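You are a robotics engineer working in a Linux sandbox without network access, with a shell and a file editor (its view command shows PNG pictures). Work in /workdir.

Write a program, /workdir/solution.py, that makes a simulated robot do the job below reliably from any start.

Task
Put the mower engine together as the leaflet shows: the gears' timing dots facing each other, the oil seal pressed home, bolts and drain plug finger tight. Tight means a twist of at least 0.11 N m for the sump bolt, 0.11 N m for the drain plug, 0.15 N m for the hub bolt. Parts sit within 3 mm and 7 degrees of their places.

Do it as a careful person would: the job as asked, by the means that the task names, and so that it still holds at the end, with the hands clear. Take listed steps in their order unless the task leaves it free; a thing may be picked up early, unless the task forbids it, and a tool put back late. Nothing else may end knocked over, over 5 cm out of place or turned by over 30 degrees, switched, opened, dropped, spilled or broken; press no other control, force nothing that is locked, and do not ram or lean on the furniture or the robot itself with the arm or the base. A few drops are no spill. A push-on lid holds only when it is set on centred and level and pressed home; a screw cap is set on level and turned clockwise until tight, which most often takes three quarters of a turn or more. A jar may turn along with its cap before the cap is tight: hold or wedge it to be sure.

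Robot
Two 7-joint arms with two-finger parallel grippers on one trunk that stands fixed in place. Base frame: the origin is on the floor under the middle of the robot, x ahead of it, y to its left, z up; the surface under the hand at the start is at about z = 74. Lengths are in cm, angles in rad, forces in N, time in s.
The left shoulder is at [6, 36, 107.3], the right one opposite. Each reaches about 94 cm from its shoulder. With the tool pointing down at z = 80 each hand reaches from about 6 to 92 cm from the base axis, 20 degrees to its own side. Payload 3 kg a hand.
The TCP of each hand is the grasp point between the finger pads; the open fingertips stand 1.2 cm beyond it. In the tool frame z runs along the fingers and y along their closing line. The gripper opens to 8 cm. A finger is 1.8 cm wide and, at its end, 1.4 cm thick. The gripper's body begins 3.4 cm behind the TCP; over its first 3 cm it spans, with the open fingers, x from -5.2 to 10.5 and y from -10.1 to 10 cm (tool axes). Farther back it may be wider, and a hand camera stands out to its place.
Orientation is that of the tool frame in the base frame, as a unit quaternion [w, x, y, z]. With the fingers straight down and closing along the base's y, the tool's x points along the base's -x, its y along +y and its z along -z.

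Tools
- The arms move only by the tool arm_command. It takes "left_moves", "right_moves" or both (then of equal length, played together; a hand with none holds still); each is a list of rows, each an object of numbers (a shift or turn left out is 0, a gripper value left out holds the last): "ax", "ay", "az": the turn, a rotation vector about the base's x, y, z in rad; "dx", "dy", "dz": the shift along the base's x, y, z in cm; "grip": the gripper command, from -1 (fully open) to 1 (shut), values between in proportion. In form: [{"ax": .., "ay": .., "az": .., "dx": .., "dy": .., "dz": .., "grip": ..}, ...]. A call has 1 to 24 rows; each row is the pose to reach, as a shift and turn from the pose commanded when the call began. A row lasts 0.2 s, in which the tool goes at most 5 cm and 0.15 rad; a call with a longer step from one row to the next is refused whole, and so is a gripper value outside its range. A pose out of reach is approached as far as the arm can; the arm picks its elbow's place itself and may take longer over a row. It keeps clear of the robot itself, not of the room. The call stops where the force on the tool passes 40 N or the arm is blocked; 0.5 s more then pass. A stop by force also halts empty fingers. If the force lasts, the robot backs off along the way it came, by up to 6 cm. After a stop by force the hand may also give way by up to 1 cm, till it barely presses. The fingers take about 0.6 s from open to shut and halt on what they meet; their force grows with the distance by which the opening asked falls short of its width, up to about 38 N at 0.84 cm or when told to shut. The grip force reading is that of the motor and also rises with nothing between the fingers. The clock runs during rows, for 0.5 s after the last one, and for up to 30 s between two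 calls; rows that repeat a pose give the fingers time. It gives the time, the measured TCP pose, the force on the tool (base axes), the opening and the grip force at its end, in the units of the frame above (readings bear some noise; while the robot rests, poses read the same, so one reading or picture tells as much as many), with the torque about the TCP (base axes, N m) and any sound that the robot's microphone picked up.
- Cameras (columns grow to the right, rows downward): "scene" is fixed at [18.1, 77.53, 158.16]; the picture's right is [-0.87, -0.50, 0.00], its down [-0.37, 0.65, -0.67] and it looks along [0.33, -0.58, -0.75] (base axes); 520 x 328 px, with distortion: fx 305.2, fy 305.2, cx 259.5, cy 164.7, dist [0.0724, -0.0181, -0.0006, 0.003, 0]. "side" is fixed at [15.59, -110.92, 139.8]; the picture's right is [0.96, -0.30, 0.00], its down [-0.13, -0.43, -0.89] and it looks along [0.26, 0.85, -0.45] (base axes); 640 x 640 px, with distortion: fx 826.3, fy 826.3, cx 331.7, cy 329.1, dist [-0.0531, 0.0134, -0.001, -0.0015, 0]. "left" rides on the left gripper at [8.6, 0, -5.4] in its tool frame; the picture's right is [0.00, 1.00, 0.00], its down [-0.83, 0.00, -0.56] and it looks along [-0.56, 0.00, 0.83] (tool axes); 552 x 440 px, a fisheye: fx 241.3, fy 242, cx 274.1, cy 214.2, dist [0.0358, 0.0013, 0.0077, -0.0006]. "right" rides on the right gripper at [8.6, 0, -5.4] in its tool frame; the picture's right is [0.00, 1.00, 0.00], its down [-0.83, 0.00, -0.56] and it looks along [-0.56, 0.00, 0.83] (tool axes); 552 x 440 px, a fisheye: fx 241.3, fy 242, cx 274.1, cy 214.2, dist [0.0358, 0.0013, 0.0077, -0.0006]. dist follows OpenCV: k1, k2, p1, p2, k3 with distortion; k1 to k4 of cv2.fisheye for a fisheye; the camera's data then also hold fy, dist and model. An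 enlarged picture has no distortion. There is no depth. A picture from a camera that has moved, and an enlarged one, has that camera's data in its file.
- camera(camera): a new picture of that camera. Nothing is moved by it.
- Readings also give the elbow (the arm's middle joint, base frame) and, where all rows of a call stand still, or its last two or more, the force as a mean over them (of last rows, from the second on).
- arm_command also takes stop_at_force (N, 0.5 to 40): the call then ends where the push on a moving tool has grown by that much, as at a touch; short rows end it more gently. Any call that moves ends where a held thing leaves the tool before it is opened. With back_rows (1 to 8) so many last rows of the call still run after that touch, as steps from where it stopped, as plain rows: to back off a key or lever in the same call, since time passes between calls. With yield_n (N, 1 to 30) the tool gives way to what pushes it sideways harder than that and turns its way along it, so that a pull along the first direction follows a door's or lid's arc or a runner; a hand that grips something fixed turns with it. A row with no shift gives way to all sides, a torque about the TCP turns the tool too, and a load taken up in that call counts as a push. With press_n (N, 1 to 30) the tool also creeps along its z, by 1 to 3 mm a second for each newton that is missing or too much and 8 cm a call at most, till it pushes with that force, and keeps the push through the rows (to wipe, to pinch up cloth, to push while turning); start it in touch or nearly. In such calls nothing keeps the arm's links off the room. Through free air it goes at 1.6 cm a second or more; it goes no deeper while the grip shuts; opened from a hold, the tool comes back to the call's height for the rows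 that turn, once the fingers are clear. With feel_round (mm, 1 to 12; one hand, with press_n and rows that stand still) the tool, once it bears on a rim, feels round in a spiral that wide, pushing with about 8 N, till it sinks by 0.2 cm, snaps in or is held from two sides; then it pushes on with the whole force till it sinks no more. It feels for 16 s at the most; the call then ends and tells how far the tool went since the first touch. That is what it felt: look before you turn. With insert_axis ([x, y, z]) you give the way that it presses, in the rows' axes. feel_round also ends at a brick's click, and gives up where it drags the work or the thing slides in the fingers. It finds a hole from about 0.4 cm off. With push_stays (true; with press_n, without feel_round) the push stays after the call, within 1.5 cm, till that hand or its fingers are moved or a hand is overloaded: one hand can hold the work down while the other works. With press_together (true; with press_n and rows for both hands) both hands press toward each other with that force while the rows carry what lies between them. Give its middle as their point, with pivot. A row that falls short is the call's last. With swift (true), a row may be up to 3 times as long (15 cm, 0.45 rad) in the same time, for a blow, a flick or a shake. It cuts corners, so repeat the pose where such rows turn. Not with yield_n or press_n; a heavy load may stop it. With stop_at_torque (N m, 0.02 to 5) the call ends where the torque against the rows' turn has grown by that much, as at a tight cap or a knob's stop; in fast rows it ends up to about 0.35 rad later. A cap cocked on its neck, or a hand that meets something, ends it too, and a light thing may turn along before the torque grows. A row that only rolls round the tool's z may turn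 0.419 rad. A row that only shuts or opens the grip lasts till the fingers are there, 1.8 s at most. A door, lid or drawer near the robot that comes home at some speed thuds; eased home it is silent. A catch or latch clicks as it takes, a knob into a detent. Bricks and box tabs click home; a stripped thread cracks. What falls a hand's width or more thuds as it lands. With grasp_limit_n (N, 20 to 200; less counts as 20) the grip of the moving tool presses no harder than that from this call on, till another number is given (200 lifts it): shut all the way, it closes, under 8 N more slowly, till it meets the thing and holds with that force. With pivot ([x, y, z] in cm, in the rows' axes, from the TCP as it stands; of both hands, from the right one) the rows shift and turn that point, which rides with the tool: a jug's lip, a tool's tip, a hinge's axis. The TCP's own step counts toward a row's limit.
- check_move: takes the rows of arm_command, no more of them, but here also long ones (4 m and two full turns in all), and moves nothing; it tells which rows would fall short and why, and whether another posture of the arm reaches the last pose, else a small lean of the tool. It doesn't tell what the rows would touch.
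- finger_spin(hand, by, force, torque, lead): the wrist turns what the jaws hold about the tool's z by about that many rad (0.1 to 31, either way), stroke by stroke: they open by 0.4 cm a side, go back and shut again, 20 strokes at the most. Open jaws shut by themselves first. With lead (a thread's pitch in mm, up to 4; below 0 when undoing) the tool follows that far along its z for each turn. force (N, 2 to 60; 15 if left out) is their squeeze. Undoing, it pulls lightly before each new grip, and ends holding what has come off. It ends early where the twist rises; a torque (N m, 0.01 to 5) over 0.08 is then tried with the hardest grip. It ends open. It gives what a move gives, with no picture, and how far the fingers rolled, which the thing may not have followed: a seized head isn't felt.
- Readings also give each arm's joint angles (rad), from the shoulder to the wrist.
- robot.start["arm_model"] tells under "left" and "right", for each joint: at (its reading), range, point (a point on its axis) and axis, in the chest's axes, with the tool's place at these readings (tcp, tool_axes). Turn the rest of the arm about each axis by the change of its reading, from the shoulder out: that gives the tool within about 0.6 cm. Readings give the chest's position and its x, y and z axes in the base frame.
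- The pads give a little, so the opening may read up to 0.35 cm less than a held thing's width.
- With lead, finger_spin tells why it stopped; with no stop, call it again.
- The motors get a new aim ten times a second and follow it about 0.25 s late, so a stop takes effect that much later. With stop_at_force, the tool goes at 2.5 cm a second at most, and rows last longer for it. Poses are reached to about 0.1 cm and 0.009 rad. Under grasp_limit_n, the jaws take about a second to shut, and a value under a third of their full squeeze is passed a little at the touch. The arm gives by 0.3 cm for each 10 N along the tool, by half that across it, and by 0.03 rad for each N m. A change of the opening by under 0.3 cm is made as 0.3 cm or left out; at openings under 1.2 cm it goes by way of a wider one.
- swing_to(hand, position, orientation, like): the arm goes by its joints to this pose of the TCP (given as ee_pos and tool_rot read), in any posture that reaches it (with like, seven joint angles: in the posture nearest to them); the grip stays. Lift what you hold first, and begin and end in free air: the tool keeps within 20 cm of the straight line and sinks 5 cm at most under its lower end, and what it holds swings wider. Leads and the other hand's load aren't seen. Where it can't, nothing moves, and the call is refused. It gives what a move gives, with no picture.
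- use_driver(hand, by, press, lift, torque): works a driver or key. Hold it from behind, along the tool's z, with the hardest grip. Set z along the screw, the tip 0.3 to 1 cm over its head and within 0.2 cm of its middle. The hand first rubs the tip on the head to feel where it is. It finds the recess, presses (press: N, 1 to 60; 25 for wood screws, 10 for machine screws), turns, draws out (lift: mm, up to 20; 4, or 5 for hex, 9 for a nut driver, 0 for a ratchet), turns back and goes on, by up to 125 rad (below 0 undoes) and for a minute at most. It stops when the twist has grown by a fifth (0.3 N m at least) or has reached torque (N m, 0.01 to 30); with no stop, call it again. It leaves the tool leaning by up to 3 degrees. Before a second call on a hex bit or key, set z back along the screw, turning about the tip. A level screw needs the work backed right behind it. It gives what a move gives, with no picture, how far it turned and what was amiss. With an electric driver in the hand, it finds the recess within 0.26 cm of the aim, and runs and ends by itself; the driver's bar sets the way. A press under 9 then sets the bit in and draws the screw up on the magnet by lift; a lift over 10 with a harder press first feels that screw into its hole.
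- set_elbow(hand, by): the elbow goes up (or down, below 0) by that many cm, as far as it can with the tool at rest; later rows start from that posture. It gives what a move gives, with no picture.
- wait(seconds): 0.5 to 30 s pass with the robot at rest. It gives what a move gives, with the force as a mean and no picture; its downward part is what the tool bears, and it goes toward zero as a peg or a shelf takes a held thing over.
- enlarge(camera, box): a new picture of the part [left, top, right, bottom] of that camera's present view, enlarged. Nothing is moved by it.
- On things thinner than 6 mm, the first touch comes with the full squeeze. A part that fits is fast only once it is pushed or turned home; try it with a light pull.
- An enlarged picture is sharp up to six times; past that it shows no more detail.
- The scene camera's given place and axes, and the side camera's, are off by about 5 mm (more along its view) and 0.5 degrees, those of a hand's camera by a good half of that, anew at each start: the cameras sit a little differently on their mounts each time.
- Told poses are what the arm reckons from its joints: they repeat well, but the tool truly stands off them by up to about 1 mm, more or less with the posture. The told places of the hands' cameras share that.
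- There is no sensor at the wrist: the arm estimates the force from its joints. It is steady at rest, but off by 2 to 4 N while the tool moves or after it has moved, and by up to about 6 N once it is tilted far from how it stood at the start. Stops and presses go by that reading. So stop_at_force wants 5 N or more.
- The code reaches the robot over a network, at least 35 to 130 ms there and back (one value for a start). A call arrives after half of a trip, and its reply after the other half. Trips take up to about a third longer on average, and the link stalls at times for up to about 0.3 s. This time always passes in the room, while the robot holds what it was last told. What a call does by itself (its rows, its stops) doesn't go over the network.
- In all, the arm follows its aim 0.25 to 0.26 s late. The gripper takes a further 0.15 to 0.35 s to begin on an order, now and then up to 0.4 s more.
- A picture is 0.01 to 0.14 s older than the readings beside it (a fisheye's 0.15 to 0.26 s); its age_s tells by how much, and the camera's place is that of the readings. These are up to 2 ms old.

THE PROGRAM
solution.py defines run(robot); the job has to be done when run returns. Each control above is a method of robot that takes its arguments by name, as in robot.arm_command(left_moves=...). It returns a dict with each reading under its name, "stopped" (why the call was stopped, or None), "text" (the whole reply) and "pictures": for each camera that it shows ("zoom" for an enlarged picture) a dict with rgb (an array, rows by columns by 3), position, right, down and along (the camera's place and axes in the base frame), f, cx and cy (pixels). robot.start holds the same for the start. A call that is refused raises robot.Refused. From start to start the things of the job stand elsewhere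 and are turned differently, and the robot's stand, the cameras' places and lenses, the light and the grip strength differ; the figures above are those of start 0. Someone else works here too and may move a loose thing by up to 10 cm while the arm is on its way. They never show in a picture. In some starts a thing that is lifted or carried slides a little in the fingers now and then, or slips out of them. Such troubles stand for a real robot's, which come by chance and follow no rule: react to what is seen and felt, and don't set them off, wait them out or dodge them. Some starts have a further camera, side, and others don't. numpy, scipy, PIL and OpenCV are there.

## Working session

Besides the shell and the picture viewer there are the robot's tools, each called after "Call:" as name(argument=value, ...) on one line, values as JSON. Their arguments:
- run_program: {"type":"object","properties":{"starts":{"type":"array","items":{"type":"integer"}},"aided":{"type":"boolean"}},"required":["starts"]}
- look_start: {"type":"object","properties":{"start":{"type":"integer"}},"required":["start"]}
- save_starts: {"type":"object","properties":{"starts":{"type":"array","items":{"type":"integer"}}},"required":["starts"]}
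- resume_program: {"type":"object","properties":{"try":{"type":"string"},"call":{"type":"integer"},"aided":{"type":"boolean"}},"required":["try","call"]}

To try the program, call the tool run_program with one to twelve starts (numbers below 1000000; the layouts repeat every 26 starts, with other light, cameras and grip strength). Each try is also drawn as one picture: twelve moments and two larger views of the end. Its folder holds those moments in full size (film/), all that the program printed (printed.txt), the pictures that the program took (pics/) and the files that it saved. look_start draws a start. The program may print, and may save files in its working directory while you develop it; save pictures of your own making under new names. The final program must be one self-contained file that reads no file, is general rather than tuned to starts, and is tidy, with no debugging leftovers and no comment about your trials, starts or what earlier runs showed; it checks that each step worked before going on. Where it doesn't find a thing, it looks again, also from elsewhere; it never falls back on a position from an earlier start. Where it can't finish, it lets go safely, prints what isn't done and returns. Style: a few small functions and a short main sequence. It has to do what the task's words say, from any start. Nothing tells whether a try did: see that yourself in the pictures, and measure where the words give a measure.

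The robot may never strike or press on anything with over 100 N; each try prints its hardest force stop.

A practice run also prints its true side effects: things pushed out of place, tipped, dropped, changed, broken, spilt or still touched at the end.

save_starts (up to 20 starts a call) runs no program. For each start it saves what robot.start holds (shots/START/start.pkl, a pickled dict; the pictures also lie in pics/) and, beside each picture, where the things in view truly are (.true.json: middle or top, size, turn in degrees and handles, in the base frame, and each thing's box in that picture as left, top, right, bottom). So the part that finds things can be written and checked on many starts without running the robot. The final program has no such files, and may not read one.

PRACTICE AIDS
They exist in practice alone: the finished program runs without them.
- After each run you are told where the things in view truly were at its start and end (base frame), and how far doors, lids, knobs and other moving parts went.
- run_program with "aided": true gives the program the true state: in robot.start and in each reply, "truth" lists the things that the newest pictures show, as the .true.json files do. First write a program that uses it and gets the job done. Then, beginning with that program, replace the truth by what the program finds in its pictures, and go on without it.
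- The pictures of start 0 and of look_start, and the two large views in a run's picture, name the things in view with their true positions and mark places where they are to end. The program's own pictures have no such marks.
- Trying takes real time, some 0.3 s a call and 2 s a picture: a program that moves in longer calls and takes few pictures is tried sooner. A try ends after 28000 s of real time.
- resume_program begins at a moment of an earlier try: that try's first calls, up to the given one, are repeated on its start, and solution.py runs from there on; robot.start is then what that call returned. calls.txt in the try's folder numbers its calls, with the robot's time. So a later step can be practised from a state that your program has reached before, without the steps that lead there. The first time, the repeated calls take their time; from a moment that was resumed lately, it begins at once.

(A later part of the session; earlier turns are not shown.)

```bash
cd /workdir && cat src/f_handling.py src/g_survey.py; cat dev/prelude.py
```

```text
# ------------------------------------------------------------------------------------- handling

Dot = collections.namedtuple('Dot', 'place weights contrast')
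DOTS = {'crank gear': Dot((0, 1.75, 1.2), (0, 1, -1), .15), 'camshaft': Dot((0, -3.05, 5.8), (-1, 0, 0), .12)}


def rise(scene, hand):
    gap = scene.level + CRUISE - hand.tool[2, 3]
    if gap > 1:
        lifts = np.minimum([.4, 1, 2, 3.5, 6, *range(9, int(gap) + 8, 4)], gap)
        hand.send(np.outer(lifts[:np.argmax(lifts) + 1], [0, 0, 1, 0, 0, 0]))


def cruise(scene, hand, goal, joints):
    """Swing to a pose high above the bench; in stages, if the arm can't do it at once."""
    try:
        arrived = hand.swing(goal, joints)
    except Trouble:
        postures = np.linspace(hand.reading('joint angles'), joints, 5)[1:]
        tools = hand.arm.forward(postures)[0]
        tools[:, 2, 3], tools[-1] = np.maximum(tools[:, 2, 3], scene.level + CRUISE), goal
        arrived = all(map(hand.swing, tools, hand.arm.solve(tools, postures)[0]))
    if not arrived:
        raise Trouble('the arm was stopped on its way')


def park(scene, hand):
    goal = pose((30, math.copysign(62, hand.arm.shoulder[1]), scene.level + CRUISE + 4)) @ DOWN
    if norm(goal[:3, 3] - hand.tool[:3, 3]) > 3:
        rise(scene, hand)
        cruise(scene, hand, goal, hand.arm.postures(goal[None])[0][0])


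def fly(scene, hand, tool, joints):
    """Bring a hand to cruising height above a pose; the other hand makes room first."""
    rise(scene, hand)
    for other in scene.hands:
        if other is not hand:
            park(scene, other)
    cruise(scene, hand, scene.perch(hand, tool), joints)


def lower(scene, hand, goal, opening=None, last=0.):
    """Down to a pose: briskly through free air, guarded near things and over the last stretch."""
    skin = hand_skin(round(hand.opening, 1))
    brisk = max(last, scene.level + 11 - goal[2, 3], lift_needed(scene.blocks(), spread(goal[None], skin), skin[:, 3] + 2)[0])
    if hand.tool[2, 3] > goal[2, 3] + brisk + 1:
        hand.move(raised(goal, brisk), stride=4, grip=opening)
    elif opening:
        hand.grip(opening)
    if norm(goal[:3, 3] - hand.tool[:3, 3]) > .15 and hand.creep(goal) > .3:
        raise Trouble('the hand met something on its way down')


def leanings(model, frame, floor):
    """The frame of a lying thing with one end or the other propped up."""
    middle, skin = carry(frame, model.height / 2 * Z), model.skin(.5)
    frames = np.array([turned(frame, pitch * laid(frame)[:3, 1], middle) for pitch in np.linspace(-.6, .6, 13)])
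    return raised(frames, floor - spread(frames, skin)[..., 2].min(1))


def fit_lying(model, views, frame, floor, reach, screens):
    """Refine the frame of a lying thing, flat on the floor if that fits about as well."""
    axes, centre, spin = laid(frame)[:3, [2, 1, 0]], model.height / 2 * Z, .08 * (len(model.prisms[-1].circles) > 1)
    rest = flat(0, 0, floor, heading(frame[:3, 2])) @ model.on_side @ inv(laid(frame)) @ frame
    rest = shifted(rest, (carry(frame, centre) - carry(rest, centre)) * [1, 1, 0])
    frame, share = refine(model, views, frame, (.2, .2, .15, spin, .05, .05), reach, screens, axes, centre)
    rest, other = refine(model, views, rest, (.2, .2, .01, spin, 0, .05), reach + .1, screens, axes, centre)
    return laid(rest if other > share - .06 else frame), max(share, other)


def locate(scene, thing, views, span=1., sweep=None, propped=True):
    """Fit a resting thing to the pictures, within span of its known place; returns the share of edges that fit."""
    model, screens, floor = thing.model, scene.screens(thing), scene.floor(thing.middle)
    sweep = sweep or min(.3, span / model.radius / 4 * (1 + 2 * thing.lying))
    angles = np.linspace(-sweep, sweep, max(7, int(sweep / .05))) if thing.lying or not thing.round else [0]
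    frames = [turned(thing.frame, angle * Z, thing.middle) for angle in angles]
    steps, reach = np.linspace(-span, span, 21), max(.12, span / 6)
    starts = [likeliest(model, views, frames, grid(steps, steps, [0]), span / 10, screens, .03 / span)]
    if thing.lying and propped:
        frames = [turned(frame, angle * Z, thing.middle) for frame in leanings(model, starts[0], floor) for angle in (-.08, 0, .08)]
        starts.append(likeliest(model, views, frames, grid(*[np.linspace(-1, 1, 17)] * 2, [0]), .12, screens, .02))
    fits = []
    for handicap, frame in zip((0, .04), starts):
        if thing.kind in THREADED:
            frame = likeliest(model, views, thing.rolls(frame), grid(*[steps[9:12]] * 2, [0]), span / 10, screens)
        frame, share = (fit_lying(model, views, frame, floor, reach, screens) if thing.lying else
                        refine(model, views, frame, (.2, .2, .05, 0, 0, .08 * (not thing.round)), reach, screens))
        fits.append((share - handicap, frame))
    share, frame = max(fits, key=lambda fit: fit[0])
    thing.frame = frame if share > .35 else thing.frame
    return share


def shows(scene, thing, view):
    """The share of a thing's edges that a picture has where they are expected; None if the thing is hidden."""
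    points, normals, _ = view.model_edges(thing.model, thing.frame, scene.screens(thing))
    if len(points) > 20:
        return view.match(view.pixels(points), normals, max(2., .1 * view.scale(thing.place)))[1].mean()
    return None


def read_dot(scene, thing, views):
    """Turn a gear's frame by whole teeth to where its timing dot shows; returns whether it shows."""
    dot = DOTS[thing.kind]
    frames = thing.frame @ spins(next(prism.count for prism in thing.model.prisms if isinstance(prism, Gear)))
    points, contrast, weight = spread(frames, dot.place + grid(*[(-.07, .07)] * 2, [0])), 0, 1e-9
    for view in views:
        seen = view.sees(points.mean(1) + .1 * Z, scene.screens()) * view.scale(thing.place)
        tone = np.log(view.sample(view.pixels(points)).mean(1)) @ dot.weights
        contrast, weight = contrast + seen * (tone - np.maximum(np.roll(tone, 2), np.roll(tone, -2))), weight + seen
    contrast = contrast / weight + np.zeros(len(frames))
    second, best = np.argsort(contrast)[-2:]
    clear = contrast[best] > max(dot.contrast, 1.6 * contrast[second])
    thing.frame = frames[best * clear]
    return clear


def ferry(scene, hand, goal, joints):
    """Carry the held thing to above a tool pose, as low as the things on the way allow."""
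    start, end = hand.reading('joint angles'), hand.arm.solve(goal[None], joints[None])[0][0]
    legs = math.ceil(max(norm(goal[:3, 3] - hand.tool[:3, 3]) / 9, abs(end - start).max() / .5))
    postures = np.linspace(start, end, 6 * legs + 1)
    tools = hand.arm.forward(postures)[0]
    tools[0], tools[-1] = hand.aim, goal
    tools[:-1, 2, 3] = hand.aim[2, 3]
    points = np.r_[hand_skin(round(hand.opening, 1))[:, :3], carry(inv(hand.grasp), hand.load.model.skin(.8))]
    balls = hand.arm.balls(hand.arm.solve(tools, postures)[0])
    blocks = [box(-200, 200, -200, 200, 0, scene.level + 4), *scene.blocks()]
    lifts = np.maximum(lift_needed(blocks, spread(tools, points), np.full(len(points), 1.8)),
                       lift_needed(blocks, balls, np.full(balls.shape[1], 6.)))
    heights = np.maximum.accumulate(tools[:, 2, 3] + lifts)[[*range(6, len(tools), 6), -1]]
    tools = raised(tools[::6], heights - tools[::6, 2, 3])
    postures = hand.arm.solve(tools, postures[::6])[0]
    if not (hand.move(tools[0], stride=1) and all(map(hand.swing, tools[1:], postures[1:]))):
        raise Trouble(f'the {hand.load.kind} slipped out')


def regard(scene, hand):
    """Look at the held thing, and note how it sits in the fingers."""
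    thing, grasp = hand.load, hand.grasp
    thing.frame, model = hand.tool @ inv(grasp), thing.model
    view, screens, centre = hand.look(thing.corners(.8)), scene.screens(), grasp[:3, 3]
    views = [view.reddened() if thing.kind == 'gasket' else view]
    side, up = hand.tool[:3, 1], thing.frame[:3, 2]
    axes, spin = np.c_[unit(np.cross(side, up)), side, up], .06 * (not thing.round)

    def fitted(frame, tilt, handicap):
        slack = (.15, .06, .1, .4 * tilt, tilt, spin)
        frame, share = refine(model, views, frame, slack, .15 + model.radius * tilt, screens, axes, centre)
        return share - handicap, frame

    shifts = grid(np.linspace(-.3, .3, 7), np.linspace(-.15, .15, 5), (-.1, 0, .1)) @ axes.T
    near = likeliest(model, views, thing.rolls(thing.frame), shifts, .1, screens, .2)
    fits = [fitted(near, 0, 0), fitted(near, .06, .06)]
    if max(fit[0] for fit in fits) < .7 or model.height > 3 * model.radius:
        turns = grid([0], np.linspace(-.6, .6, 17), np.linspace(-.18, .18, 9) if model.radius > 5 else [0]) @ axes.T
        frames = [turned(frame, vector, hand.tool[:3, 3]) for vector in turns for frame in thing.rolls(thing.frame)]
        shifts = grid(np.linspace(-.6, .6, 9), [0], np.linspace(-1.2, .3, 11)) @ axes.T
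        fits.append(fitted(likeliest(model, views, frames, shifts, .15 + model.radius / 50, screens), .06, .07))
    share, frame = max(fits, key=lambda fit: fit[0])
    thing.frame = frame
    if share < .35:
        raise Trouble(f'the {thing.kind} is not seen in the hand')
    hand.grasp = inv(thing.frame) @ hand.tool


def sight_case(scene, hand, near):
    """How far from its known place this hand sees the engine round a point, and the pictures."""
    views = [hand.look(), hand.look(near + 4 * grid((-1, 1), (-1, 1), (0,)))]
    target = next((thing for thing in scene.things if thing.kind == 'cover' and thing.seated), scene.case)
    screens = scene.screens(target) + ([(hand.load.model, hand.load.frame)] if hand.load else [])
    shifts = grid(*[np.linspace(-.4, .4, 11)] * 2, (-.12, 0, .12))
    frame = likeliest(target.model, views, [target.frame], shifts, .08, screens, .1)
    frame, share = refine(target.model, views, frame, (.1, .1, .06, 0, 0, 0), .12, screens)
    return (frame[:3, 3] - target.place) * (share > .3), views


# --------------------------------------------------------------------------------------- survey

def station(scene, hands, eye, points, tilts=(0, 15), height=CRUISE):
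    """Bring a camera to about above eye, facing the points; returns the hand that got there most easily."""
    options = []
    for hand in hands:
        ways = grid(tilts, range(0, 360, 30), (0, 7, 14))
        back = unit(hand.arm.shoulder[:2] + (45, 0) - eye[:2])
        tools = np.array([pose(axes=turn(rad(yaw) * Z) @ turn(rad(tilt) * Y)) @ DOWN for tilt, yaw, _ in ways])
        tools[:, :2, 3] = eye[:2] + ways[:, 2:] * back - (tools @ hand.camera)[:, :2, 3]
        tools[:, 2, 3] = scene.level + height
        framed = np.array([hand.framed(hand.view_from(tool).pixels(points)).mean() for tool in tools])
        costs, joints = scene.reach(hand, tools, 10 * (1 - framed) + ways[:, 2] / 4, scene.blocks())
        costs += .3 * abs(joints - hand.reading('joint angles')).max(1)
        k = costs.argmin()
        options.append((costs[k] + .8 * (abs(hand.tool[1, 3]) > 55), hand, tools[k], joints[k]))
    cost, hand, tool, joints = min(options, key=lambda option: option[0])
    if cost == np.inf:
        raise Trouble('no hand can look there')
    fly(scene, hand, tool, joints)
    if height < CRUISE or hand.opening < 7.5:
        hand.move(tool, grip=8)
    return hand


def vantage(scene, hands, eye, points, *ways):
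    return station(scene, hands, eye, points, *ways).look(points)


def peek(scene, thing):
    """Station a hand for a slanting view of a thing, from a side where little hides it."""
    eyes, points = ring(thing.middle + 26 * Z, 13), thing.corners(0)[::3] + .1 * Z
    hidden = [np.any([model.hides(carry(inv(frame), points), carry(inv(frame), eye))
                      for model, frame in scene.screens(thing)], 0).mean() for eye in eyes]
    costs = 10 * np.array(hidden) + norm(eyes[:, :2] - (45, 0), axis=1) / 20 + scene.whim(len(eyes))
    return station(scene, scene.hands, eyes[costs.argmin()], thing.corners(2.5), (0, 15, -15), 27)


def ring(middle, radius):
    return middle + radius * spins(12)[:, :3, 0]


def spot_case(views):
    """The bench frame, roughly: the crankcase stands on the largest patch of yellow."""
    xs, ys = np.arange(20, 100, .5), np.arange(-55, 55, .5)
    spots, yellow = grid(xs, ys, [BENCH_LEVEL]), 0
    for view in views:
        red, green, blue = view.sample(view.pixels(spots).reshape(len(xs), -1, 2)).reshape(-1, 3).T
        yellow += (green - blue > np.maximum(.27 * green, 2.5 * abs(red - green))) & view.sees(spots)
    mass = cv2.GaussianBlur(cv2.blur(np.minimum(yellow, 1).astype('f4').reshape(len(xs), -1), (44, 39)), (0, 0), 6)
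    frames = [flat(*spots[mass.argmax()], yaw) @ flat(*-PLATE.middle) for yaw in np.linspace(-.3, .3, 11)]
    frame = likeliest(CASE, views, frames, grid(*[np.linspace(-9, 9, 55)] * 2, (-1, 0, 1)), .33, pull=.005)
    return refine(CASE, views, frame, (.5, .5, .5, 0, 0, .03), .5)


def find_case(scene):
    views = [hand.look() for hand in scene.hands]
    for y in (0, -25, 25, None):
        frame, share = spot_case(views)
        if share > .45:
            return frame
        if y is not None:
            views = [station(scene, scene.hands, np.array([45, y]), ring(np.array([55, y, BENCH_LEVEL]), 20)).look()]
    raise Trouble('the engine is not in sight')


def fit_mount(views, bench):
    """The bench frame from pictures of the crankcase from several sides; corrects the views' mount."""
    shifts, rows, seen = grid(*[np.linspace(-1.8, 1.8, 25)] * 2, np.linspace(-1.5, 1.5, 5)), [.3 * np.eye(6)[3:]], [0 * Z]
    for view in views:
        frame = likeliest(CASE, [view], [bench], shifts, .2, pull=.01)
        frame, share = refine(CASE, [view], frame, (.3, .3, .5, 0, 0, .02), .3)
        rows.append(3 * share ** 2 * np.c_[np.eye(3), -view.told[:3, :3]])
        seen.append(3 * share ** 2 * (frame - bench)[:3, 3])
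    shift, mount = np.linalg.lstsq(np.concatenate(rows), np.concatenate(seen))[0].reshape(2, 3)
    for view in views:
        view.set_mount(view.mount + np.r_[mount, 0, 0, 0])
    frame, share = refine(CASE, views, shifted(bench, shift), (.5, .5, .5, 0, 0, .02, .3, .3, .5, .008, .008, .008), .3)
    if share < .5:
        raise Trouble('the engine does not show clearly')
    return frame


def pad_offset(view, tool, opening):
    """How far from their true place the camera sees the dark faces of the finger pads."""
    pads = Model([box(side * (opening / 2 + .066), side * (opening / 2 + 1.005), -.5, 1, 0, .75, seen='top')
                  for side in (-1, 1)], .05)
    frame = tool @ pose(axes=np.c_[Y, Z, X])
    near = likeliest(pads, [view], [frame], grid(*[np.linspace(-.4, .4, 17)] * 3), .05, pull=.1)
    seen, share = refine(pads, [view], near, (.2, .2, .2), .12)
    return (seen - frame)[:3, 3] * (share > .6)


def calibrate(scene):
    """Correct the cameras' mounts by the crankcase and the fingers; gives the bench frame and the pictures."""
    frames, pictures, middle = [], [], carry(scene.bench, (-1, 2, 8))
    for hand in scene.hands:
        views = [vantage(scene, [hand], middle + aside, ring(middle, 11), [tilt], 27)
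                 for aside, tilt in (((-17, 0, 0), -10), ((0, 13, 0), 0), ((-2, 0, 0), 35), ((0, -13, 0), 0))]
        frame, whole = fit_mount(views, scene.bench), hand.look()
        for _ in range(5):
            offset = pad_offset(View(whole.lens, views[0].mount), hand.tool, hand.opening)
            views[0].mount[:3] -= offset @ whole.told[:3, :3]
            frame = refine(CASE, views, frame, (.2, .2, .2, 0, 0, .005, 0, 0, 0, .005, .005, .005), .2)[0]
        hand.mount = views[0].mount
        frames.append(frame)
        pictures += views
    return flat(*np.mean(frames, 0)[:3, 3], heading(np.mean(frames, 0)[:3, 0])), pictures


def overview(scene):
    """Pictures of the whole work area; after setbacks they are taken from other places."""
    spots = [(x, y, 0) for y, xs in ((-33, (-4, 16)), (-8, (16, -4)), (16, (-4, 16)), (41, (16, -4))) for x in xs]
    eyes = np.array(spots) * (1.6, 1.2, 0) - (7.6, 0, 0) + np.clip(3 * (scene.whim((8, 3)) - scene.whim((8, 3))), -7, 7)
    views = []
    for eye, spot in zip(carry(scene.bench, eyes), carry(scene.bench, spots)):
        with contextlib.suppress(Trouble):
            views.append(vantage(scene, scene.hands, eye, ring(spot, 20)))
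    return views


# ===================================================================================== DEV ONLY
import pickle, time, os, sys, traceback
_print = print
def print(*a, **k):
    with open('log.txt', 'a') as g: _print(*a, file=g)
    if a and str(a[0]).startswith(('TROUBLE', 'Not done', 'Done', 'SUM')): _print(*a, flush=True)
np.set_printoptions(precision=3, suppress=True, linewidth=200)
def _show(T): return f'{T[:3,3]-_S["origin"]} yaw {np.degrees(heading(T[:3,0])):.1f} axis {T[:3,2]}'
_S = dict(origin=np.zeros(3), n=0, k=0, fits=[], verbose=True)
class Logged:
    def __init__(s, robot, start=None):
        s._r, s.Refused, s.start = robot, robot.Refused, start or robot.start
    def __getattr__(s, name):
        f = getattr(s._r, name)
        def call(**kw):
            try: r = f(**kw)
            except s.Refused as e:
                print('   REFUSED', name, {k: v for k, v in kw.items() if not k.endswith('moves')}, e); raise
            _S['n'] += 1; _S['last'] = r if 't' in r else _S.get('last', {})
            if name in ('enlarge', 'camera'):
                if r.get('truth'):
                    with open('truth.pkl', 'ab') as g: pickle.dump((_S['n'], r['truth']), g)
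                for p in r['pictures'].values(): p['call'] = _S['n']
                return r
            h = kw.get('hand') or ('left' if 'left_moves' in kw else 'right')
            notes = [l for l in r['text'].split('\n') if not l.startswith(('left_', 'right_', 't:', 'chest', 'stops so')) and 'joints allow' not in l]
            if name == 'check_move': print('   check', notes); return r
            if _S['verbose'] or notes:
                R = Rotation.from_quat(np.roll(r[h + '_tool_rot'], -1)).as_matrix()
                rows = kw.get(h + '_moves'); opt = {k: v for k, v in kw.items() if not k.endswith('moves') and k not in ('hand', 'position', 'orientation', 'like')}
                ask = '' if not rows else f'{len(rows)}x' + str([round(rows[-1].get(k, 0), 2) for k in ('dx', 'dy', 'dz', 'ax', 'ay', 'az')]) + (f' g{4-4*rows[-1]["grip"]:.1f}' if 'grip' in rows[-1] else '')
                jd = f' dq {np.abs(np.array(kw["like"])-r[h+"_joint angles"]).max():.2f} q {r[h+"_joint angles"]}' if 'like' in kw else ''
                print(f'   {_S["n"]} t{r["t"]:.0f} {name[:5]} {h[0]} {ask} {opt or ""} -> {np.round(np.array(r[h+"_ee_pos"])-_S["origin"],2).tolist()} side {np.degrees(heading(R[:,0])):.0f} tilt {np.degrees(np.arccos(min(1,-R[2,2]))):.1f} F{r[h+"_wrist_force"]} M{r[h+"_ft_torque"]} o{r[h+"_opening"]} g{r[h+"_grasp_force"]}{jd}', *[n[:260] for n in notes])
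            return r
        return call
def _name(model):
    return next((k for k, m in MODELS.items() if m is model), 'case' if model is CASE else 'other')
def _overlay(view, model, T, screens):
    im = np.ascontiguousarray((255 * (view.rgb / 255.) ** .7).astype('u1'))
    P, n, _ = view.model_edges(model, T, screens)
    if len(P):
        px = view.pixels(P); sc = view.scale(T[:3, 3]); off, ok = view.match(px, n, max(2, .05 * sc))
        for u, o, f in zip(px, off, ok):
            cv2.circle(im, (int(u[0] * 16), int(u[1] * 16)), 14, (0, 255, 0) if f and abs(o) < max(1, .025 * sc) else (255, 0, 255), -1, cv2.LINE_AA, 4)
    return im
_refine = refine
def refine(model, views, frame, slack, reach=.3, screens=(), *a, **k):
    T, share = _refine(model, views, frame, slack, reach, screens, *a, **k)
    if _S.get('quiet'): return T, share
    _S['k'] += 1; tag = f'fit_{_S["n"]:04d}_{_S["k"]:03d}_{_name(model).replace(" ", "")}'
    print(f'  {tag} share {share:.2f} at {_show(T)} moved {T[:3,3]-frame[:3,3]} turned {np.degrees(rotation_between(frame,T))}')
    cv2.imwrite(tag + '.jpg', _overlay(views[-1], model, T, screens)[..., ::-1], [1, 85])
    return T, share
_look = Hand.look
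def _logged_look(s, *a, **k):
    v = _look(s, *a, **k)
    with open('views.pkl', 'ab') as f: pickle.dump(dict(call=_S['n'], hand=s.name, tool=s.tool, opening=s.opening, mount=s.mount.copy(), lens={k: x for k, x in v.lens.items() if k != 'rgb'}), f)
    return v
Hand.look = _logged_look
def truth(robot, *names):
    r = robot.camera(camera='scene')
    seen = {(t['name'], tuple(t['centre'])): t for t in (r.get('truth') or [])}
    print('  TRUTH', [(t['name'], np.round(np.array(t['centre']) - _S['origin'], 2).tolist(), t['yaw'] + 90, t['tilt']) for t in seen.values() if any(n in t['name'] for n in names)])
def checkpoint(scene, **extra):
    things = [(t.kind, t.frame, t.seated, None if t.kind != 'obstacle' else [(p.circles, p.low, p.high) for p in t.model.prisms]) for t in scene.things]
    pickle.dump(dict(n=_S['n'], bench=scene.bench, bare=scene.bare, things=things, mounts=[h.mount for h in scene.hands], extra=extra), open(f'state_{_S["n"]:04d}.pkl', 'wb'))
    print('CHECKPOINT', _S['n'], extra)
def load_scene(st, hands):
    for h, m in zip(hands, st['mounts']): h.mount = m
    scene = Scene(hands); scene.place_engine(st['bench']); scene.bare = st.get('bare')
    for kind, frame, seated, prisms in st['things'][2:]:
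        t = Thing(kind, frame, LEAFLET if kind == 'leaflet' else prisms and Model([Prism(*p, seen='') for p in prisms])); t.seated = seated; scene.things.append(t)
    return scene
def restore(robot, path):
    st = pickle.load(open(path, 'rb')); _S['n'] = st['n']; _S['origin'] = st['bench'][:3, 3]
    robot = Logged(robot, pickle.load(open(os.path.dirname(path) + '/start.pkl', 'rb')))
    readings = dict(robot.start); hands = [Hand(robot, n, readings) for n in ('left', 'right')]
    scene = load_scene(st, hands)
    hands[0].call('wait', seconds=.5)
    for h in hands: h.aim = h.tool
    return robot, scene
def _arg(a): return f'{a.kind}@{np.round(a.middle - _S["origin"], 1).tolist()}' if isinstance(a, Thing) else a if isinstance(a, str) else f'{a.hand.name} cost {a.cost:.1f} w{a.width}' if isinstance(a, Plan) else f'{a:.2f}' if isinstance(a, float) else ''
def _trace(name, after=None):
    f = globals()[name]
    def g(scene, *a, **k):
        print('>>', name, _S['n'], f't{_S.get("last", {}).get("t", 0):.0f}', *map(_arg, a)); r = f(scene, *a, **k)
        if after: after(scene, r, *a)
        return r
    globals()[name] = g
def _done(scene, r, *a):
    truth(scene.hands[0].robot, '' if not a else (a[0] if isinstance(a[0], str) else a[0].kind).split()[0]) if _S.get('aided') else 0
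    checkpoint(scene, after=list(map(_arg, a)))
def _stock(scene, r, *a):
    print('STOCK', [_arg(t) + 'L' * t.lying for t in scene.things[2:] if not t.seated and t.kind != 'obstacle'], sum(t.kind == 'obstacle' for t in scene.things)); checkpoint(scene, after='stock')
_trace('install', _done); _trace('tighten', _done); _trace('press_seal', _done); _trace('take_stock', _stock)
_trace('gauge', lambda scene, r, hand, thing, *a: print(f'GAUGE {thing.kind} {r[0][2,3]-thing.place[2]:.2f} z {r[0][2,3]-scene.level:.2f} share {r[1]:.2f}'))
_trace('approach', lambda scene, r, *a: r or print('REPLAN'))
for _n in ('pick', 'insert', 'make_way', 'set_down', 'push', 'withdraw'): _trace(_n)
_twist = Hand.twist
def _tw(s, *a):
    r = _twist(s, *a); print(f'TWIST {r:.2f}'); return r
Hand.twist = _tw
_place = Scene.place_engine
def _p(s, b): _S['origin'] = b[:3, 3]; print('BENCH', b[:3, 3], np.degrees(heading(b[:3, 0]))); _place(s, b)
Scene.place_engine = _p
def _quietly(f):
    def g(*a, **k):
        q = _S.get('quiet'); _S['quiet'] = True
        try: return f(*a, **k)
        finally: _S['quiet'] = q
    return g
Survey.find = _quietly(Survey.find); calibrate = _quietly(calibrate); find_case = _quietly(find_case)
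_confirm = Survey.confirm
def _c(s, thing, *a):
    _S['quiet'] = False; r = _confirm(s, thing, *a); _S['quiet'] = True; print('CONFIRM', _arg(thing) + 'L' * thing.lying, r, [round(float(e[0]), 2) for e in s.log if e[1] is thing], np.round(s.rating, 2)); return r
Survey.confirm = _c
_run = run
def begin(robot):
    pickle.dump({k: v for k, v in robot.start.items()} | {'pictures': {k: v for k, v in robot.start['pictures'].items() if k in ('left', 'right')}}, open('start.pkl', 'wb'))
    _S['aided'] = bool(robot.start.get('truth'))
    return Logged(robot)
def run(robot):
    try: _run(begin(robot))
    except Exception: print('TROUBLE crash', _tb())
    print('SUM', f't{_S["last"]["t"]:.0f}', _S['n'], 'calls', [l.strip()[9:] for l in open('log.txt') if l.startswith('Trouble')])
def _tb():
    t, e, tb = sys.exc_info()
    return f'{t.__name__}: {e} @ ' + ' < '.join(f'{f.name}:{f.lineno}' for f in traceback.extract_tb(tb)[::-1] if f.name != 'g')[:300]
```

Call:
run_program(starts=[0,5,9,12], aided=true)

```text
start 0: the program ran to its end; ended at 767 s after 440 calls; force stops 0; side effects: none; picture: runs/043_start0/film.png
truly, at the start (base frame, cm): crank gear middle [74.5, 35.2, 75.1], turned -44.0 degrees; camshaft middle [45.2, 25.7, 78.0], turned 4.0 degrees; governor gear middle [70.9, 15.2, 75.1], turned 104.0 degrees; governor spool middle [64.6, 13.3, 74.7], turned 79.0 degrees; oil strainer middle [42.7, -25.3, 75.5], turned -86.0 degrees; thrust washer middle [39.5, -18.5, 75.5], turned -90.0 degrees; dowel pin middle [75.2, -19.3, 75.2], turned -74.0 degrees; dowel pin middle [38.4, -10.7, 75.2], turned 82.0 degrees; sump gasket middle [61.1, -23.8, 75.3], turned -90.0 degrees; sump cover middle [46.2, 45.4, 76.6], turned -100.0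 degrees; drive pulley middle [73.2, 25.0, 74.9], turned 44.0 degrees; drive hub middle [55.9, 26.7, 75.6], turned -152.0 degrees; oil seal middle [70.3, -2.4, 74.4], turned -92.0 degrees; sump bolt middle [35.9, -24.2, 74.6], turned -108.0 degrees; sump bolt middle [35.1, -35.5, 74.6], turned -31.0 degrees; sump bolt middle [40.7, -7.6, 74.7], turned 27.0 degrees
truly, at the end (base frame, cm): crank gear middle [53.0, 2.8, 82.1], turned -91.0 degrees; camshaft middle [53.0, 8.2, 80.4], turned -89.0 degrees; governor gear middle [48.0, 6.9, 82.1], turned -71.0 degrees; governor spool middle [48.0, 6.9, 83.8], turned -161.0 degrees; oil strainer middle [47.6, 0.4, 81.3], turned -41.0 degrees; thrust washer middle [53.0, 2.8, 83.3], turned 152.0 degrees; dowel pin middle [51.1, -3.5, 82.0], turned 98.0 degrees; dowel pin middle [52.1, 13.9, 82.0], turned -9.0 degrees; sump gasket middle [61.6, -19.3, 75.3], turned -80.0 degrees; sump cover middle [46.2, 45.4, 76.6], turned -100.0 degrees; drive pulley middle [73.2, 25.0, 74.9], turned 44.0 degrees; drive hub middle [55.9, 26.7, 75.6], turned -152.0 degrees; oil seal middle [70.3, -2.4, 74.4], turned -92.0 degrees; sump bolt middle [35.9, -24.2, 74.6], turned -108.0 degrees; sump bolt middle [35.1, -35.5, 74.6], turned -31.0 degrees; sump bolt middle [40.7, -7.6, 74.7], turned 27.0 degrees
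Not done: gasket, cover, sump bolt, drain plug, seal, pulley, hub, hub bolt (the gasket is not in sight).
SUM t767 440 calls ['the gasket slipped out.', 'the gasket is not in sight.', 'the gasket is not in sight.']

start 5: the program ran to its end; ended at 2731 s after 1486 calls; force stops 1, the hardest at 40 N; side effects: none; picture: runs/043_start5/film.png
truly, at the start (base frame, cm): crank gear middle [33.6, 24.1, 75.1], turned -130.0 degrees; camshaft middle [80.2, 57.2, 78.0], turned -166.0 degrees; governor gear middle [62.3, 29.2, 75.1], turned 36.0 degrees; governor spool middle [61.0, 20.9, 74.7], turned 114.0 degrees; oil strainer middle [39.3, 2.5, 75.5], turned 130.0 degrees; thrust washer middle [34.5, -3.5, 75.5], turned -90.0 degrees; dowel pin middle [33.8, 4.5, 75.2], turned -98.0 degrees; dowel pin middle [30.4, -6.9, 75.2], turned -27.0 degrees; sump gasket middle [56.1, -8.8, 75.3], turned -90.0 degrees; sump cover middle [42.7, 46.0, 76.6], turned -86.0 degrees; drive pulley middle [59.6, 42.6, 74.9], turned 36.0 degrees; drive hub middle [69.2, 40.5, 75.6], turned 82.0 degrees; oil seal middle [68.9, 12.3, 74.4], turned -170.0 degrees; sump bolt middle [67.8, 8.7, 74.7], turned -70.0 degrees; sump bolt middle [60.3, 7.0, 74.6], turned -151.0 degrees; sump bolt middle [36.6, -25.6, 74.7], turned 115.0 degrees
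truly, at the end (base frame, cm): crank gear middle [48.0, 17.8, 82.1], turned -90.0 degrees; camshaft middle [48.0, 23.2, 80.4], turned -89.0 degrees; oil strainer middle [42.6, 15.4, 81.3], turned 160.0 degrees; thrust washer middle [48.0, 17.8, 83.3], turned 135.0 degrees; dowel pin middle [46.1, 11.5, 82.0], turned -83.0 degrees; dowel pin middle [47.1, 28.9, 82.0], turned -104.0 degrees; sump gasket middle [46.4, 20.2, 82.1], turned -90.0 degrees; sump cover middle [46.3, 20.2, 84.8], turned -90.0 degrees; drive pulley middle [48.0, 17.8, 88.8], turned 6.0 degrees; drive hub middle [48.0, 17.8, 91.3], turned -52.0 degrees; oil seal middle [48.0, 17.8, 87.3], turned -157.0 degrees; sump bolt middle [41.7, 25.7, 83.6], turned -122.0 degrees; sump bolt middle [52.3, 13.0, 83.6], turned -57.0 degrees; sump bolt middle [39.9, 12.9, 83.6], turned -87.0 degrees; sump bolt middle [52.5, 26.8, 83.6], turned 33.0 degrees; drain plug middle [45.0, 23.6, 85.8], turned 65.0 degrees
Done: the engine is together.
SUM t2730 1486 calls ['the fingers missed the crank gear.', 'the hand met something on its way down.']

start 9: the program ran to its end; ended at 2926 s after 1651 calls; force stops 0; side effects: none; picture: runs/043_start9/film.png
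truly, at the start (base frame, cm): crank gear middle [76.4, 39.9, 75.1], turned -28.0 degrees; camshaft middle [45.6, 11.5, 78.0], turned 26.0 degrees; governor gear middle [88.4, 55.4, 75.1], turned 53.0 degrees; governor spool middle [75.4, 9.9, 74.7], turned -174.0 degrees; oil strainer middle [55.8, -34.6, 75.5], turned -9.0 degrees; thrust washer middle [44.5, -13.5, 75.5], turned -90.0 degrees; dowel pin middle [80.3, -13.8, 75.2], turned -68.0 degrees; dowel pin middle [58.8, -38.7, 75.2], turned -153.0 degrees; sump gasket middle [66.1, -18.8, 75.3], turned -90.0 degrees; sump cover middle [50.3, 43.3, 76.6], turned 111.0 degrees; drive pulley middle [62.0, 26.3, 74.9], turned -58.0 degrees; drive hub middle [72.2, 1.5, 75.6], turned -152.0 degrees; oil seal middle [70.2, 16.8, 74.4], turned 89.0 degrees; sump bolt middle [44.9, -2.3, 74.6], turned 176.0 degrees; sump bolt middle [48.9, -34.2, 74.6], turned 174.0 degrees; sump bolt middle [63.4, -31.2, 75.2], turned -91.0 degrees
truly, at the end (base frame, cm): crank gear middle [58.0, 7.8, 82.1], turned -90.0 degrees; camshaft middle [58.0, 13.2, 80.4], turned -89.0 degrees; governor gear middle [53.0, 11.8, 82.1], turned 63.0 degrees; governor spool middle [53.0, 11.9, 83.8], turned -38.0 degrees; oil strainer middle [52.6, 5.4, 81.3], turned -114.0 degrees; thrust washer middle [58.0, 7.8, 83.3], turned -20.0 degrees; dowel pin middle [56.0, 1.5, 82.0], turned 157.0 degrees; dowel pin middle [57.1, 18.8, 82.0], turned 60.0 degrees; sump gasket middle [56.3, 10.2, 82.1], turned -90.0 degrees; sump cover middle [56.4, 10.2, 84.8], turned -90.0 degrees; drive pulley middle [58.0, 7.8, 88.8], turned -43.0 degrees; drive hub middle [58.0, 7.8, 91.3], turned -47.0 degrees; sump bolt middle [51.7, 15.7, 83.6],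 turned 75.0 degrees; sump bolt middle [50.0, 2.9, 83.6], turned -136.0 degrees; sump bolt middle [62.3, 3.0, 83.6], turned -63.0 degrees; sump bolt middle [62.5, 16.8, 83.6], turned -4.0 degrees
Done: the engine is together.
SUM t2926 1651 calls []

start 12: the program ran to its end; ended at 848 s after 469 calls; force stops 0; side effects: none; picture: runs/043_start12/film.png
truly, at the start (base frame, cm): crank gear middle [73.9, 17.9, 75.1], turned 36.0 degrees; camshaft middle [72.0, 34.0, 78.4], turned -140.0 degrees; governor gear middle [73.3, 57.4, 75.1], turned -92.0 degrees; governor spool middle [73.5, 46.0, 74.7], turned 30.0 degrees; oil strainer middle [45.8, -24.0, 75.5], turned -73.0 degrees; thrust washer middle [49.5, -18.5, 75.5], turned -90.0 degrees; dowel pin middle [49.7, 0.0, 75.2], turned 122.0 degrees; dowel pin middle [45.5, -19.8, 75.2], turned -107.0 degrees; sump gasket middle [71.1, -23.8, 75.3], turned -90.0 degrees; sump cover middle [53.2, 25.5, 76.6], turned -108.0 degrees; drive pulley middle [85.2, 42.7, 74.9], turned -53.0 degrees; drive hub middle [91.7, 33.4, 75.6], turned 155.0 degrees; oil seal middle [46.2, 9.9, 74.4], turned -52.0 degrees; sump bolt middle [48.4, -10.8, 74.6], turned 85.0 degrees; sump bolt middle [77.6, -8.3, 74.7], turned -32.0 degrees; sump bolt middle [46.9, -40.7, 74.6], turned -153.0 degrees
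truly, at the end (base frame, cm): crank gear middle [63.0, 2.8, 82.1], turned -90.0 degrees; camshaft middle [63.0, 8.2, 80.4], turned -89.0 degrees; governor gear middle [58.0, 6.9, 82.1], turned 154.0 degrees; governor spool middle [58.0, 6.9, 83.8], turned -120.0 degrees; oil strainer middle [57.6, 0.4, 81.3], turned 13.0 degrees; thrust washer middle [63.0, 2.8, 83.3], turned -35.0 degrees; dowel pin middle [61.1, -3.5, 82.0], turned -134.0 degrees; dowel pin middle [68.9, 24.9, 74.5], turned 111.0 degrees; sump gasket middle [71.1, -23.8, 75.3], turned -90.0 degrees; sump cover middle [53.2, 25.5, 76.6], turned -108.0 degrees; drive pulley middle [85.2, 42.7, 74.9], turned -53.0 degrees; drive hub middle [91.7, 33.4, 75.6], turned 155.0 degrees; oil seal middle [46.2, 9.9, 74.4], turned -52.0 degrees; sump bolt middle [48.4, -10.8, 74.6], turned 85.0 degrees; sump bolt middle [77.6, -8.3, 74.7], turned -32.0 degrees; sump bolt middle [46.9, -40.7, 74.6], turned -153.0 degrees
Not done: dowel, gasket, cover, sump bolt, drain plug, seal, pulley, hub, hub bolt (the dowel is not in sight).
SUM t848 469 calls ['the dowel slipped out.', 'the fingers missed the dowel.', 'the fingers missed the dowel.', 'the dowel is not in sight.']
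```

```bash
cd /workdir && cat dev/lg dev/ov dev/tq; dev/lg 043_start0 370 440 '' 220 | head -120
```

```text
#!/bin/bash
# lg RUN FROM TO [regex] [width]: compact log between call numbers
awk -v a=$2 -v b=$3 '/^ +[0-9]+ t/{n=$1} /^>>/{n=$3} n>=a && n<=b' /workdir/runs/$1/log.txt | sed -E 's/ M\[[^]]*\]//; s/ q \[[^]]*\]//; s/; the commanded pose.*//; s/\(the readings are from.*//; s/, -?0\.0, -?0\.0, -?0\.0\]/]/; s/the force on the tool changed by as much as was asked/TOUCH/; s/stop_at_force/saf/; s/np.float64//g; s/ turned \[0. 0. 0.\]//; s/ axis \[0. 0. 1.\]//; s/ +/ /g; s/, /,/g' | grep -E "${4:-.}" | cut -c1-${5:-180}
#!/bin/bash
# ov RUN: one-line overview of a run
grep -E '^(>> (install|tighten|press_seal|make_way)|Trouble|GAUGE|REPLAN)' /workdir/runs/$1/log.txt | sed -E 's/^>> (install|tighten|press_seal|make_way) ([0-9]+) t[0-9]+ ?/\1@\2 /; s/^install//; s/^GAUGE [a-z ]+ (-?[0-9.]+) z ([0-9.]+) share 0?/ \1\/\2\//; s/@\[[^]]*\]//; s/ +/ /g' | tr '\n' ';' | sed 's/; /,/g' | cut -c${2:-1}-${3:-4000}; echo
#!/bin/bash
# tq RUN: strokes of each tightening: turned degrees / torque z / opening, * = stop
python3 - "$1" <<'PY'
import re,sys
side=None
for l in open(f'/workdir/runs/{sys.argv[1]}/log.txt'):
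    if l.startswith('>> tighten'): print('\n'+' '.join(l.split()[2:3]+l.split()[4:6])[:14],end=': ')
    if l.startswith('GAUGE') and side is not None and 'on' in dir() and on: print('[z'+l.split()[-3]+']',end=' ')
    if l.startswith('>> '): on=l.startswith(('>> tighten','>> gauge')) and (l.startswith('>> tighten') or globals().get('on'))
    if l.startswith('TWIST'): print('T'+l.split()[1],end=' ')
    m=re.search(r'side (-?\d+).* M\[(.*?)\] o([\d.]+)',l)
    if m:
        s=int(m[1])
        if 'stop_at_torque' in l: print(f"{(side-s+20)%360-20}/{float(m[2].split(',')[2]):.2f}/{m[3]}"+'*'*('stopped' in l),end=' ')
        side=s
print()
PY
 371 t611 arm_c r 3x[-0.08,0.08,-2.01] -> [14.71,-25.89,10.94] side -83 tilt 39.9 F[1.4,2.7,-0.4] o7.97 g0.0
 372 t614 arm_c r 8x[0.0,0.0,-5.46] {'saf': 10.0} -> [14.71,-25.89,5.51] side -83 tilt 39.9 F[1.6,2.0,-0.5] o7.97 g0.0
 fit_0373_108_gasket share 0.83 at [ 9.667 -28.947 1.251] yaw 0.0 moved [0.01 0.022 0.012] turned [0. 0. 0.141]
>> pick 373 t614 gasket@[9.7,-28.9,1.3] right cost 6.3 w0.87
 374 t616 arm_c r 2x[0.0,0.0,0.0] g1.8 -> [14.71,-25.89,5.51] side -83 tilt 39.9 F[1.5,2.0,-0.6] o1.78 g0.0
 375 t619 arm_c r 9x[0.01,-0.02,-3.48] {'saf': 10.0} -> [14.76,-25.93,2.0] side -83 tilt 39.9 F[0.2,3.0,0.9] o1.78 g0.1
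 376 t620 arm_c r 2x[0.0,0.0,0.0] g0.0 {'grasp_limit_n': 20} -> [14.76,-25.93,2.01] side -83 tilt 39.9 F[0.2,2.9,1.1] o0.72 g27.2
>> insert 376 t620 right cost 6.3 w0.87
 377 t623 arm_c r 8x[0.0,0.0,5.28] -> [14.67,-25.89,7.26] side -83 tilt 39.9 F[0.1,0.2,-0.8] o0.72 g27.1
 378 t624 swing r -> [14.49,-18.74,10.99] side -84 tilt 40.9 F[0.4,2.1,-0.1] o0.31 g0.2 dq 0.01 stopped (right hand): the held thing left the tool
Trouble: the gasket slipped out.
>> withdraw 378 t624
>> set_down 378 t624 
 379 t625 arm_c r 3x[0.0,0.0,0.0] -> [14.49,-18.72,11.0] side -84 tilt 40.9 F[0.3,2.2,0.0] o0.0 g28.1
 380 t626 swing r -> [14.87,-22.29,10.95] side -83 tilt 40.4 F[-0.1,0.8,-0.7] o0.0 g27.7 dq 0.00
 381 t627 swing r -> [14.76,-25.94,10.94] side -82 tilt 39.9 F[0.3,1.6,-0.1] o0.0 g28.0 dq 0.01
 382 t631 arm_c r 9x[0.0,0.0,-6.98] {'saf': 10.0} -> [14.77,-25.93,4.0] side -82 tilt 40.0 F[1.1,2.1,1.8] o0.0 g27.9
 383 t633 arm_c r 9x[0.0,0.0,-1.92] {'saf': 10.0} -> [14.76,-25.93,2.11] side -82 tilt 40.0 F[0.8,2.2,-0.6] o0.0 g27.7
 384 t635 arm_c r 2x[0.0,0.0,0.0] g1.5 -> [14.75,-25.93,2.11] side -82 tilt 40.0 F[0.9,1.8,-0.8] o1.49 g0.0
 385 t637 arm_c r 8x[-0.01,-0.0,2.52] -> [14.79,-25.91,4.6] side -82 tilt 39.9 F[1.5,1.7,-0.9] o1.49 g0.1
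 386 t638 arm_c r 5x[0.04,0.02,6.99] g8.0 -> [14.72,-25.89,11.55] side -82 tilt 40.0 F[0.1,2.9,1.0] o7.99 g0.2
 fit_0387_109_gasket share 0.21 at [ 7.713 -27.213 1.222] yaw -5.2 moved [ 0.046 -0.066 -0.029] turned [0. 0. 0.47]
 fit_0387_110_gasket share 0.10 at [ 9.894 -28.703 1.246] yaw -0.4 moved [-0.053 0.004 -0.005] turned [ 0. 0. -0.181]
 388 t641 arm_c r 10x[0.0,0.0,22.4] -> [14.76,-25.9,33.97] side -82 tilt 39.9 F[0.9,0.9,0.2] o7.99 g0.0
>> take_stock 388 t641
 389 t644 swing r -> [-10.88,-32.23,33.97] side -120 tilt 15.1 F[0.4,1.5,0.2] o7.99 g0.1 dq 0.01
 391 t646 swing r -> [16.15,-33.46,33.95] side -90 tilt 14.9 F[0.5,1.1,0.4] o7.99 g0.2 dq 0.02
 393 t648 swing r -> [14.92,-2.13,33.97] side -60 tilt 15.2 F[0.8,3.3,-0.6] o7.99 g0.0 dq 0.02
 395 t651 swing r -> [-13.27,-4.05,33.92] side -90 tilt 14.9 F[0.9,1.9,-1.3] o7.99 g0.0 dq 0.08
 397 t654 swing r -> [-5.1,19.57,33.98] side 180 tilt 14.9 F[-1.5,0.8,-0.2] o7.99 g0.1 dq 0.03
 399 t660 swing r -> [8.09,13.26,33.97] side 30 tilt 15.1 F[1.7,1.6,1.1] o7.99 g0.1 dq 0.02
 401 t664 swing r -> [-22.93,-64.77,38.04] side -180 tilt 0.3 F[1.0,0.7,0.1] o7.99 g0.0 dq 0.05
 402 t667 swing l -> [20.87,45.87,33.99] side 120 tilt 15.0 F[-0.3,0.5,-2.4] o6.02 g0.0 dq 0.01
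 403 t669 arm_c l 3x[0.0,0.0,0.0] g8.0 -> [20.88,45.89,34.03] side 120 tilt 15.0 F[-0.5,0.2,-2.0] o7.99 g0.0
 405 t671 swing l -> [-8.15,53.5,34.09] side -150 tilt 14.8 F[-1.1,0.7,-1.0] o7.99 g0.0 dq 0.03
 407 t680 swing l -> [-22.95,59.3,38.09] side 180 tilt 0.3 F[0.8,1.2,-2.1] o7.99 g0.1 dq 0.04
 408 t683 swing r -> [4.42,-24.3,34.05] side -180 tilt 15.2 F[0.7,1.1,0.5] o7.99 g0.1 dq 0.01
 409 t684 arm_c r 5x[0.0,0.0,-7.0] g8.0 -> [4.45,-24.31,27.03] side -180 tilt 15.2 F[1.1,1.5,0.2] o7.99 g0.1
 fit_0410_111_gasket share 0.39 at [ 10.864 -24.318 0.209] yaw 11.6 moved [-0.027 -0.105 0.009] turned [ 0. 0. -0.675]
 fit_0410_112_gasket share 0.40 at [ 10.846 -24.322 0.218] yaw 11.6 moved [-0.048 0.026 0.009] turned [0. 0. 0.3]
CONFIRM gasket@[10.8,-24.3,0.3] False [0.27] [0.4 0.8 0.03]
STOCK ['leaflet@[26.5,1.0,13.0]','cover@[-5.6,39.9,2.6]','hub@[2.9,24.0,1.6]','pulley@[20.2,22.2,0.9]','seal@[17.3,-5.2,0.4]','drain plug@[-6.1,-37.3,4.6]','sump bolt@[-18.0,-38.3,0.7]L','sump bolt@[-12.4,-10.4,0.7]L','s
CHECKPOINT 410 {'after': 'stock'}
>> install 410 t684 gasket
Trouble: the gasket is not in sight.
>> withdraw 410 t684
 411 t703 arm_c r 6x[0.0,0.0,6.97] -> [4.37,-24.35,34.0] side -180 tilt 15.2 F[0.8,0.6,-0.1] o7.99 g0.0
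>> take_stock 411 t703
 412 t705 swing r -> [-3.27,-42.88,34.02] side 180 tilt 14.7 F[0.5,1.2,-0.8] o7.99 g0.1 dq 0.01
 414 t707 swing r -> [20.66,-37.9,34.02] side -120 tilt 14.9 F[1.1,0.5,-0.2] o7.99 g0.0 dq 0.03
 416 t709 swing r -> [13.71,0.05,33.95] side -90 tilt 15.1 F[1.4,1.2,-0.3] o7.99 g0.0 dq 0.01
 418 t712 swing r -> [-9.47,0.19,33.95] side -120 tilt 15.1 F[0.4,1.1,0.2] o7.99 g0.0 dq 0.04
 420 t716 swing r -> [-7.11,15.18,33.98] side 150 tilt 0.2 F[0.5,-0.1,0.8] o7.99 g0.1 dq 0.02
 422 t720 swing r -> [-22.93,-64.71,38.01] side -180 tilt 0.2 F[1.5,0.5,1.2] o7.99 g0.0 dq 0.03
 423 t723 swing l -> [15.41,13.69,34.09] side 60 tilt 15.2 F[0.1,1.1,0.5] o7.99 g0.1 dq 0.02
 425 t725 swing l -> [17.68,38.58,34.09] side 90 tilt 14.9 F[-0.9,0.5,-2.5] o7.99 g0.1 dq 0.00
 427 t727 swing l -> [-9.16,44.79,34.11] side 150 tilt 0.1 F[-1.0,0.1,-1.7] o7.99 g0.1 dq 0.02
 429 t736 swing l -> [-0.14,-20.2,34.09] side 60 tilt 0.2 F[-0.6,0.1,-0.3] o7.99 g0.1 dq 0.03
 430 t738 arm_c l 5x[0.0,0.0,-7.0] g8.0 -> [-0.19,-20.27,27.13] side 60 tilt 0.2 F[0.2,0.9,-0.2] o7.99 g0.1
 fit_0431_113_gasket share 0.44 at [ 10.659 -24.261 0.055] yaw 9.8 moved [ 0.091 -0.132 0.016] turned [ 0. 0. -0.085]
 fit_0431_114_gasket share 0.42 at [ 10.612 -24.302 0.04 ] yaw 9.9 moved [ 0.043 -0.041 -0.015] turned [0. 0. 0.151]
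CONFIRM gasket@[10.6,-24.3,0.1] False [0.3] [0.42 0.74 0.05]
 432 t740 arm_c l 6x[0.0,0.0,6.94] -> [-0.16,-20.3,34.07] side 60 tilt 0.2 F[-2.1,2.2,-1.5] o7.99 g0.0
 433 t741 swing l -> [2.91,-16.26,34.05] side 60 tilt 0.3 F[0.1,0.5,-3.1] o7.99 g0.1 dq 0.02
 434 t743 arm_c l 5x[0.0,0.0,-7.0] g8.0 -> [2.98,-16.17,27.05] side 60 tilt 0.2 F[-1.7,0.3,-0.2] o7.99 g0.1
 fit_0435_115_gasket share 0.30 at [ 7.378 -22.296 0.026] yaw -162.4 moved [ 0.064 0.089 -0.027] turned [ 0. 0. -0.407]
 fit_0435_116_gasket share 0.30 at [ 7.259 -21.762 0.046] yaw -162.7 moved [ 0.016 0.053 -0.006] turned [ 0. 0. -0.346]
CONFIRM gasket@[7.2,-21.8,0.1] False [0.22] [0.3 0.48 0.14]
 436 t745 arm_c l 6x[0.0,0.0,7.05] -> [2.97,-16.13,34.1] side 60 tilt 0.2 F[-1.4,1.2,-3.1] o7.99 g0.0
 437 t747 swing l -> [-11.23,-0.33,34.1] side 90 tilt 15.1 F[-2.0,-1.1,-2.8] o7.99 g0.0 dq 0.03
 438 t749 arm_c l 5x[0.0,0.0,-7.0] g8.0 -> [-11.26,-0.33,27.12] side 90 tilt 15.2 F[-1.2,0.2,-1.2] o7.99 g0.1
 fit_0439_117_gasket share 0.72 at [-0.066 -0.004 7.912] yaw 0.0 moved [ 0.042 -0.037 -0.059] turned [ 0. 0. -0.082]
 fit_0439_118_gasket share 0.73 at [-0.048 0.005 7.865] yaw -0.0 moved [-0.012 0.009 -0.047] turned [ 0. 0. -0.375]
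CONFIRM gasket@[-0.0,0.0,7.9] False [0.2] [0.73 0.05 0.05]
STOCK ['leaflet@[26.5,1.0,13.0]','cover@[-5.6,39.9,2.6]','hub@[2.8,24.0,1.7]','pulley@[20.1,22.2,1.0]','seal@[17.2,-5.1,0.5]','drain plug@[-6.1,-37.4,4.6]','sump bolt@[-18.0,-38.4,0.7]L','sump bolt@[-12.3,-10.4,0.7]L','s
CHECKPOINT 439 {'after': 'stock'}
>> install 439 t749 gasket
Trouble: the gasket is not in sight.
Not done: gasket,cover,sump bolt,drain plug,seal,pulley,hub,hub bolt (the gasket is not in sight).
>> withdraw 439 t749
 440 t767 arm_c l 6x[0.0,0.0,6.92] -> [-11.28,-0.36,34.02] side 90 tilt 15.1 F[-0.1,1.2,-3.0] o7.99 g0.1
SUM t767 440 calls ['the gasket slipped out.','the gasket is not in sight.','the gasket is not in sight.']
```

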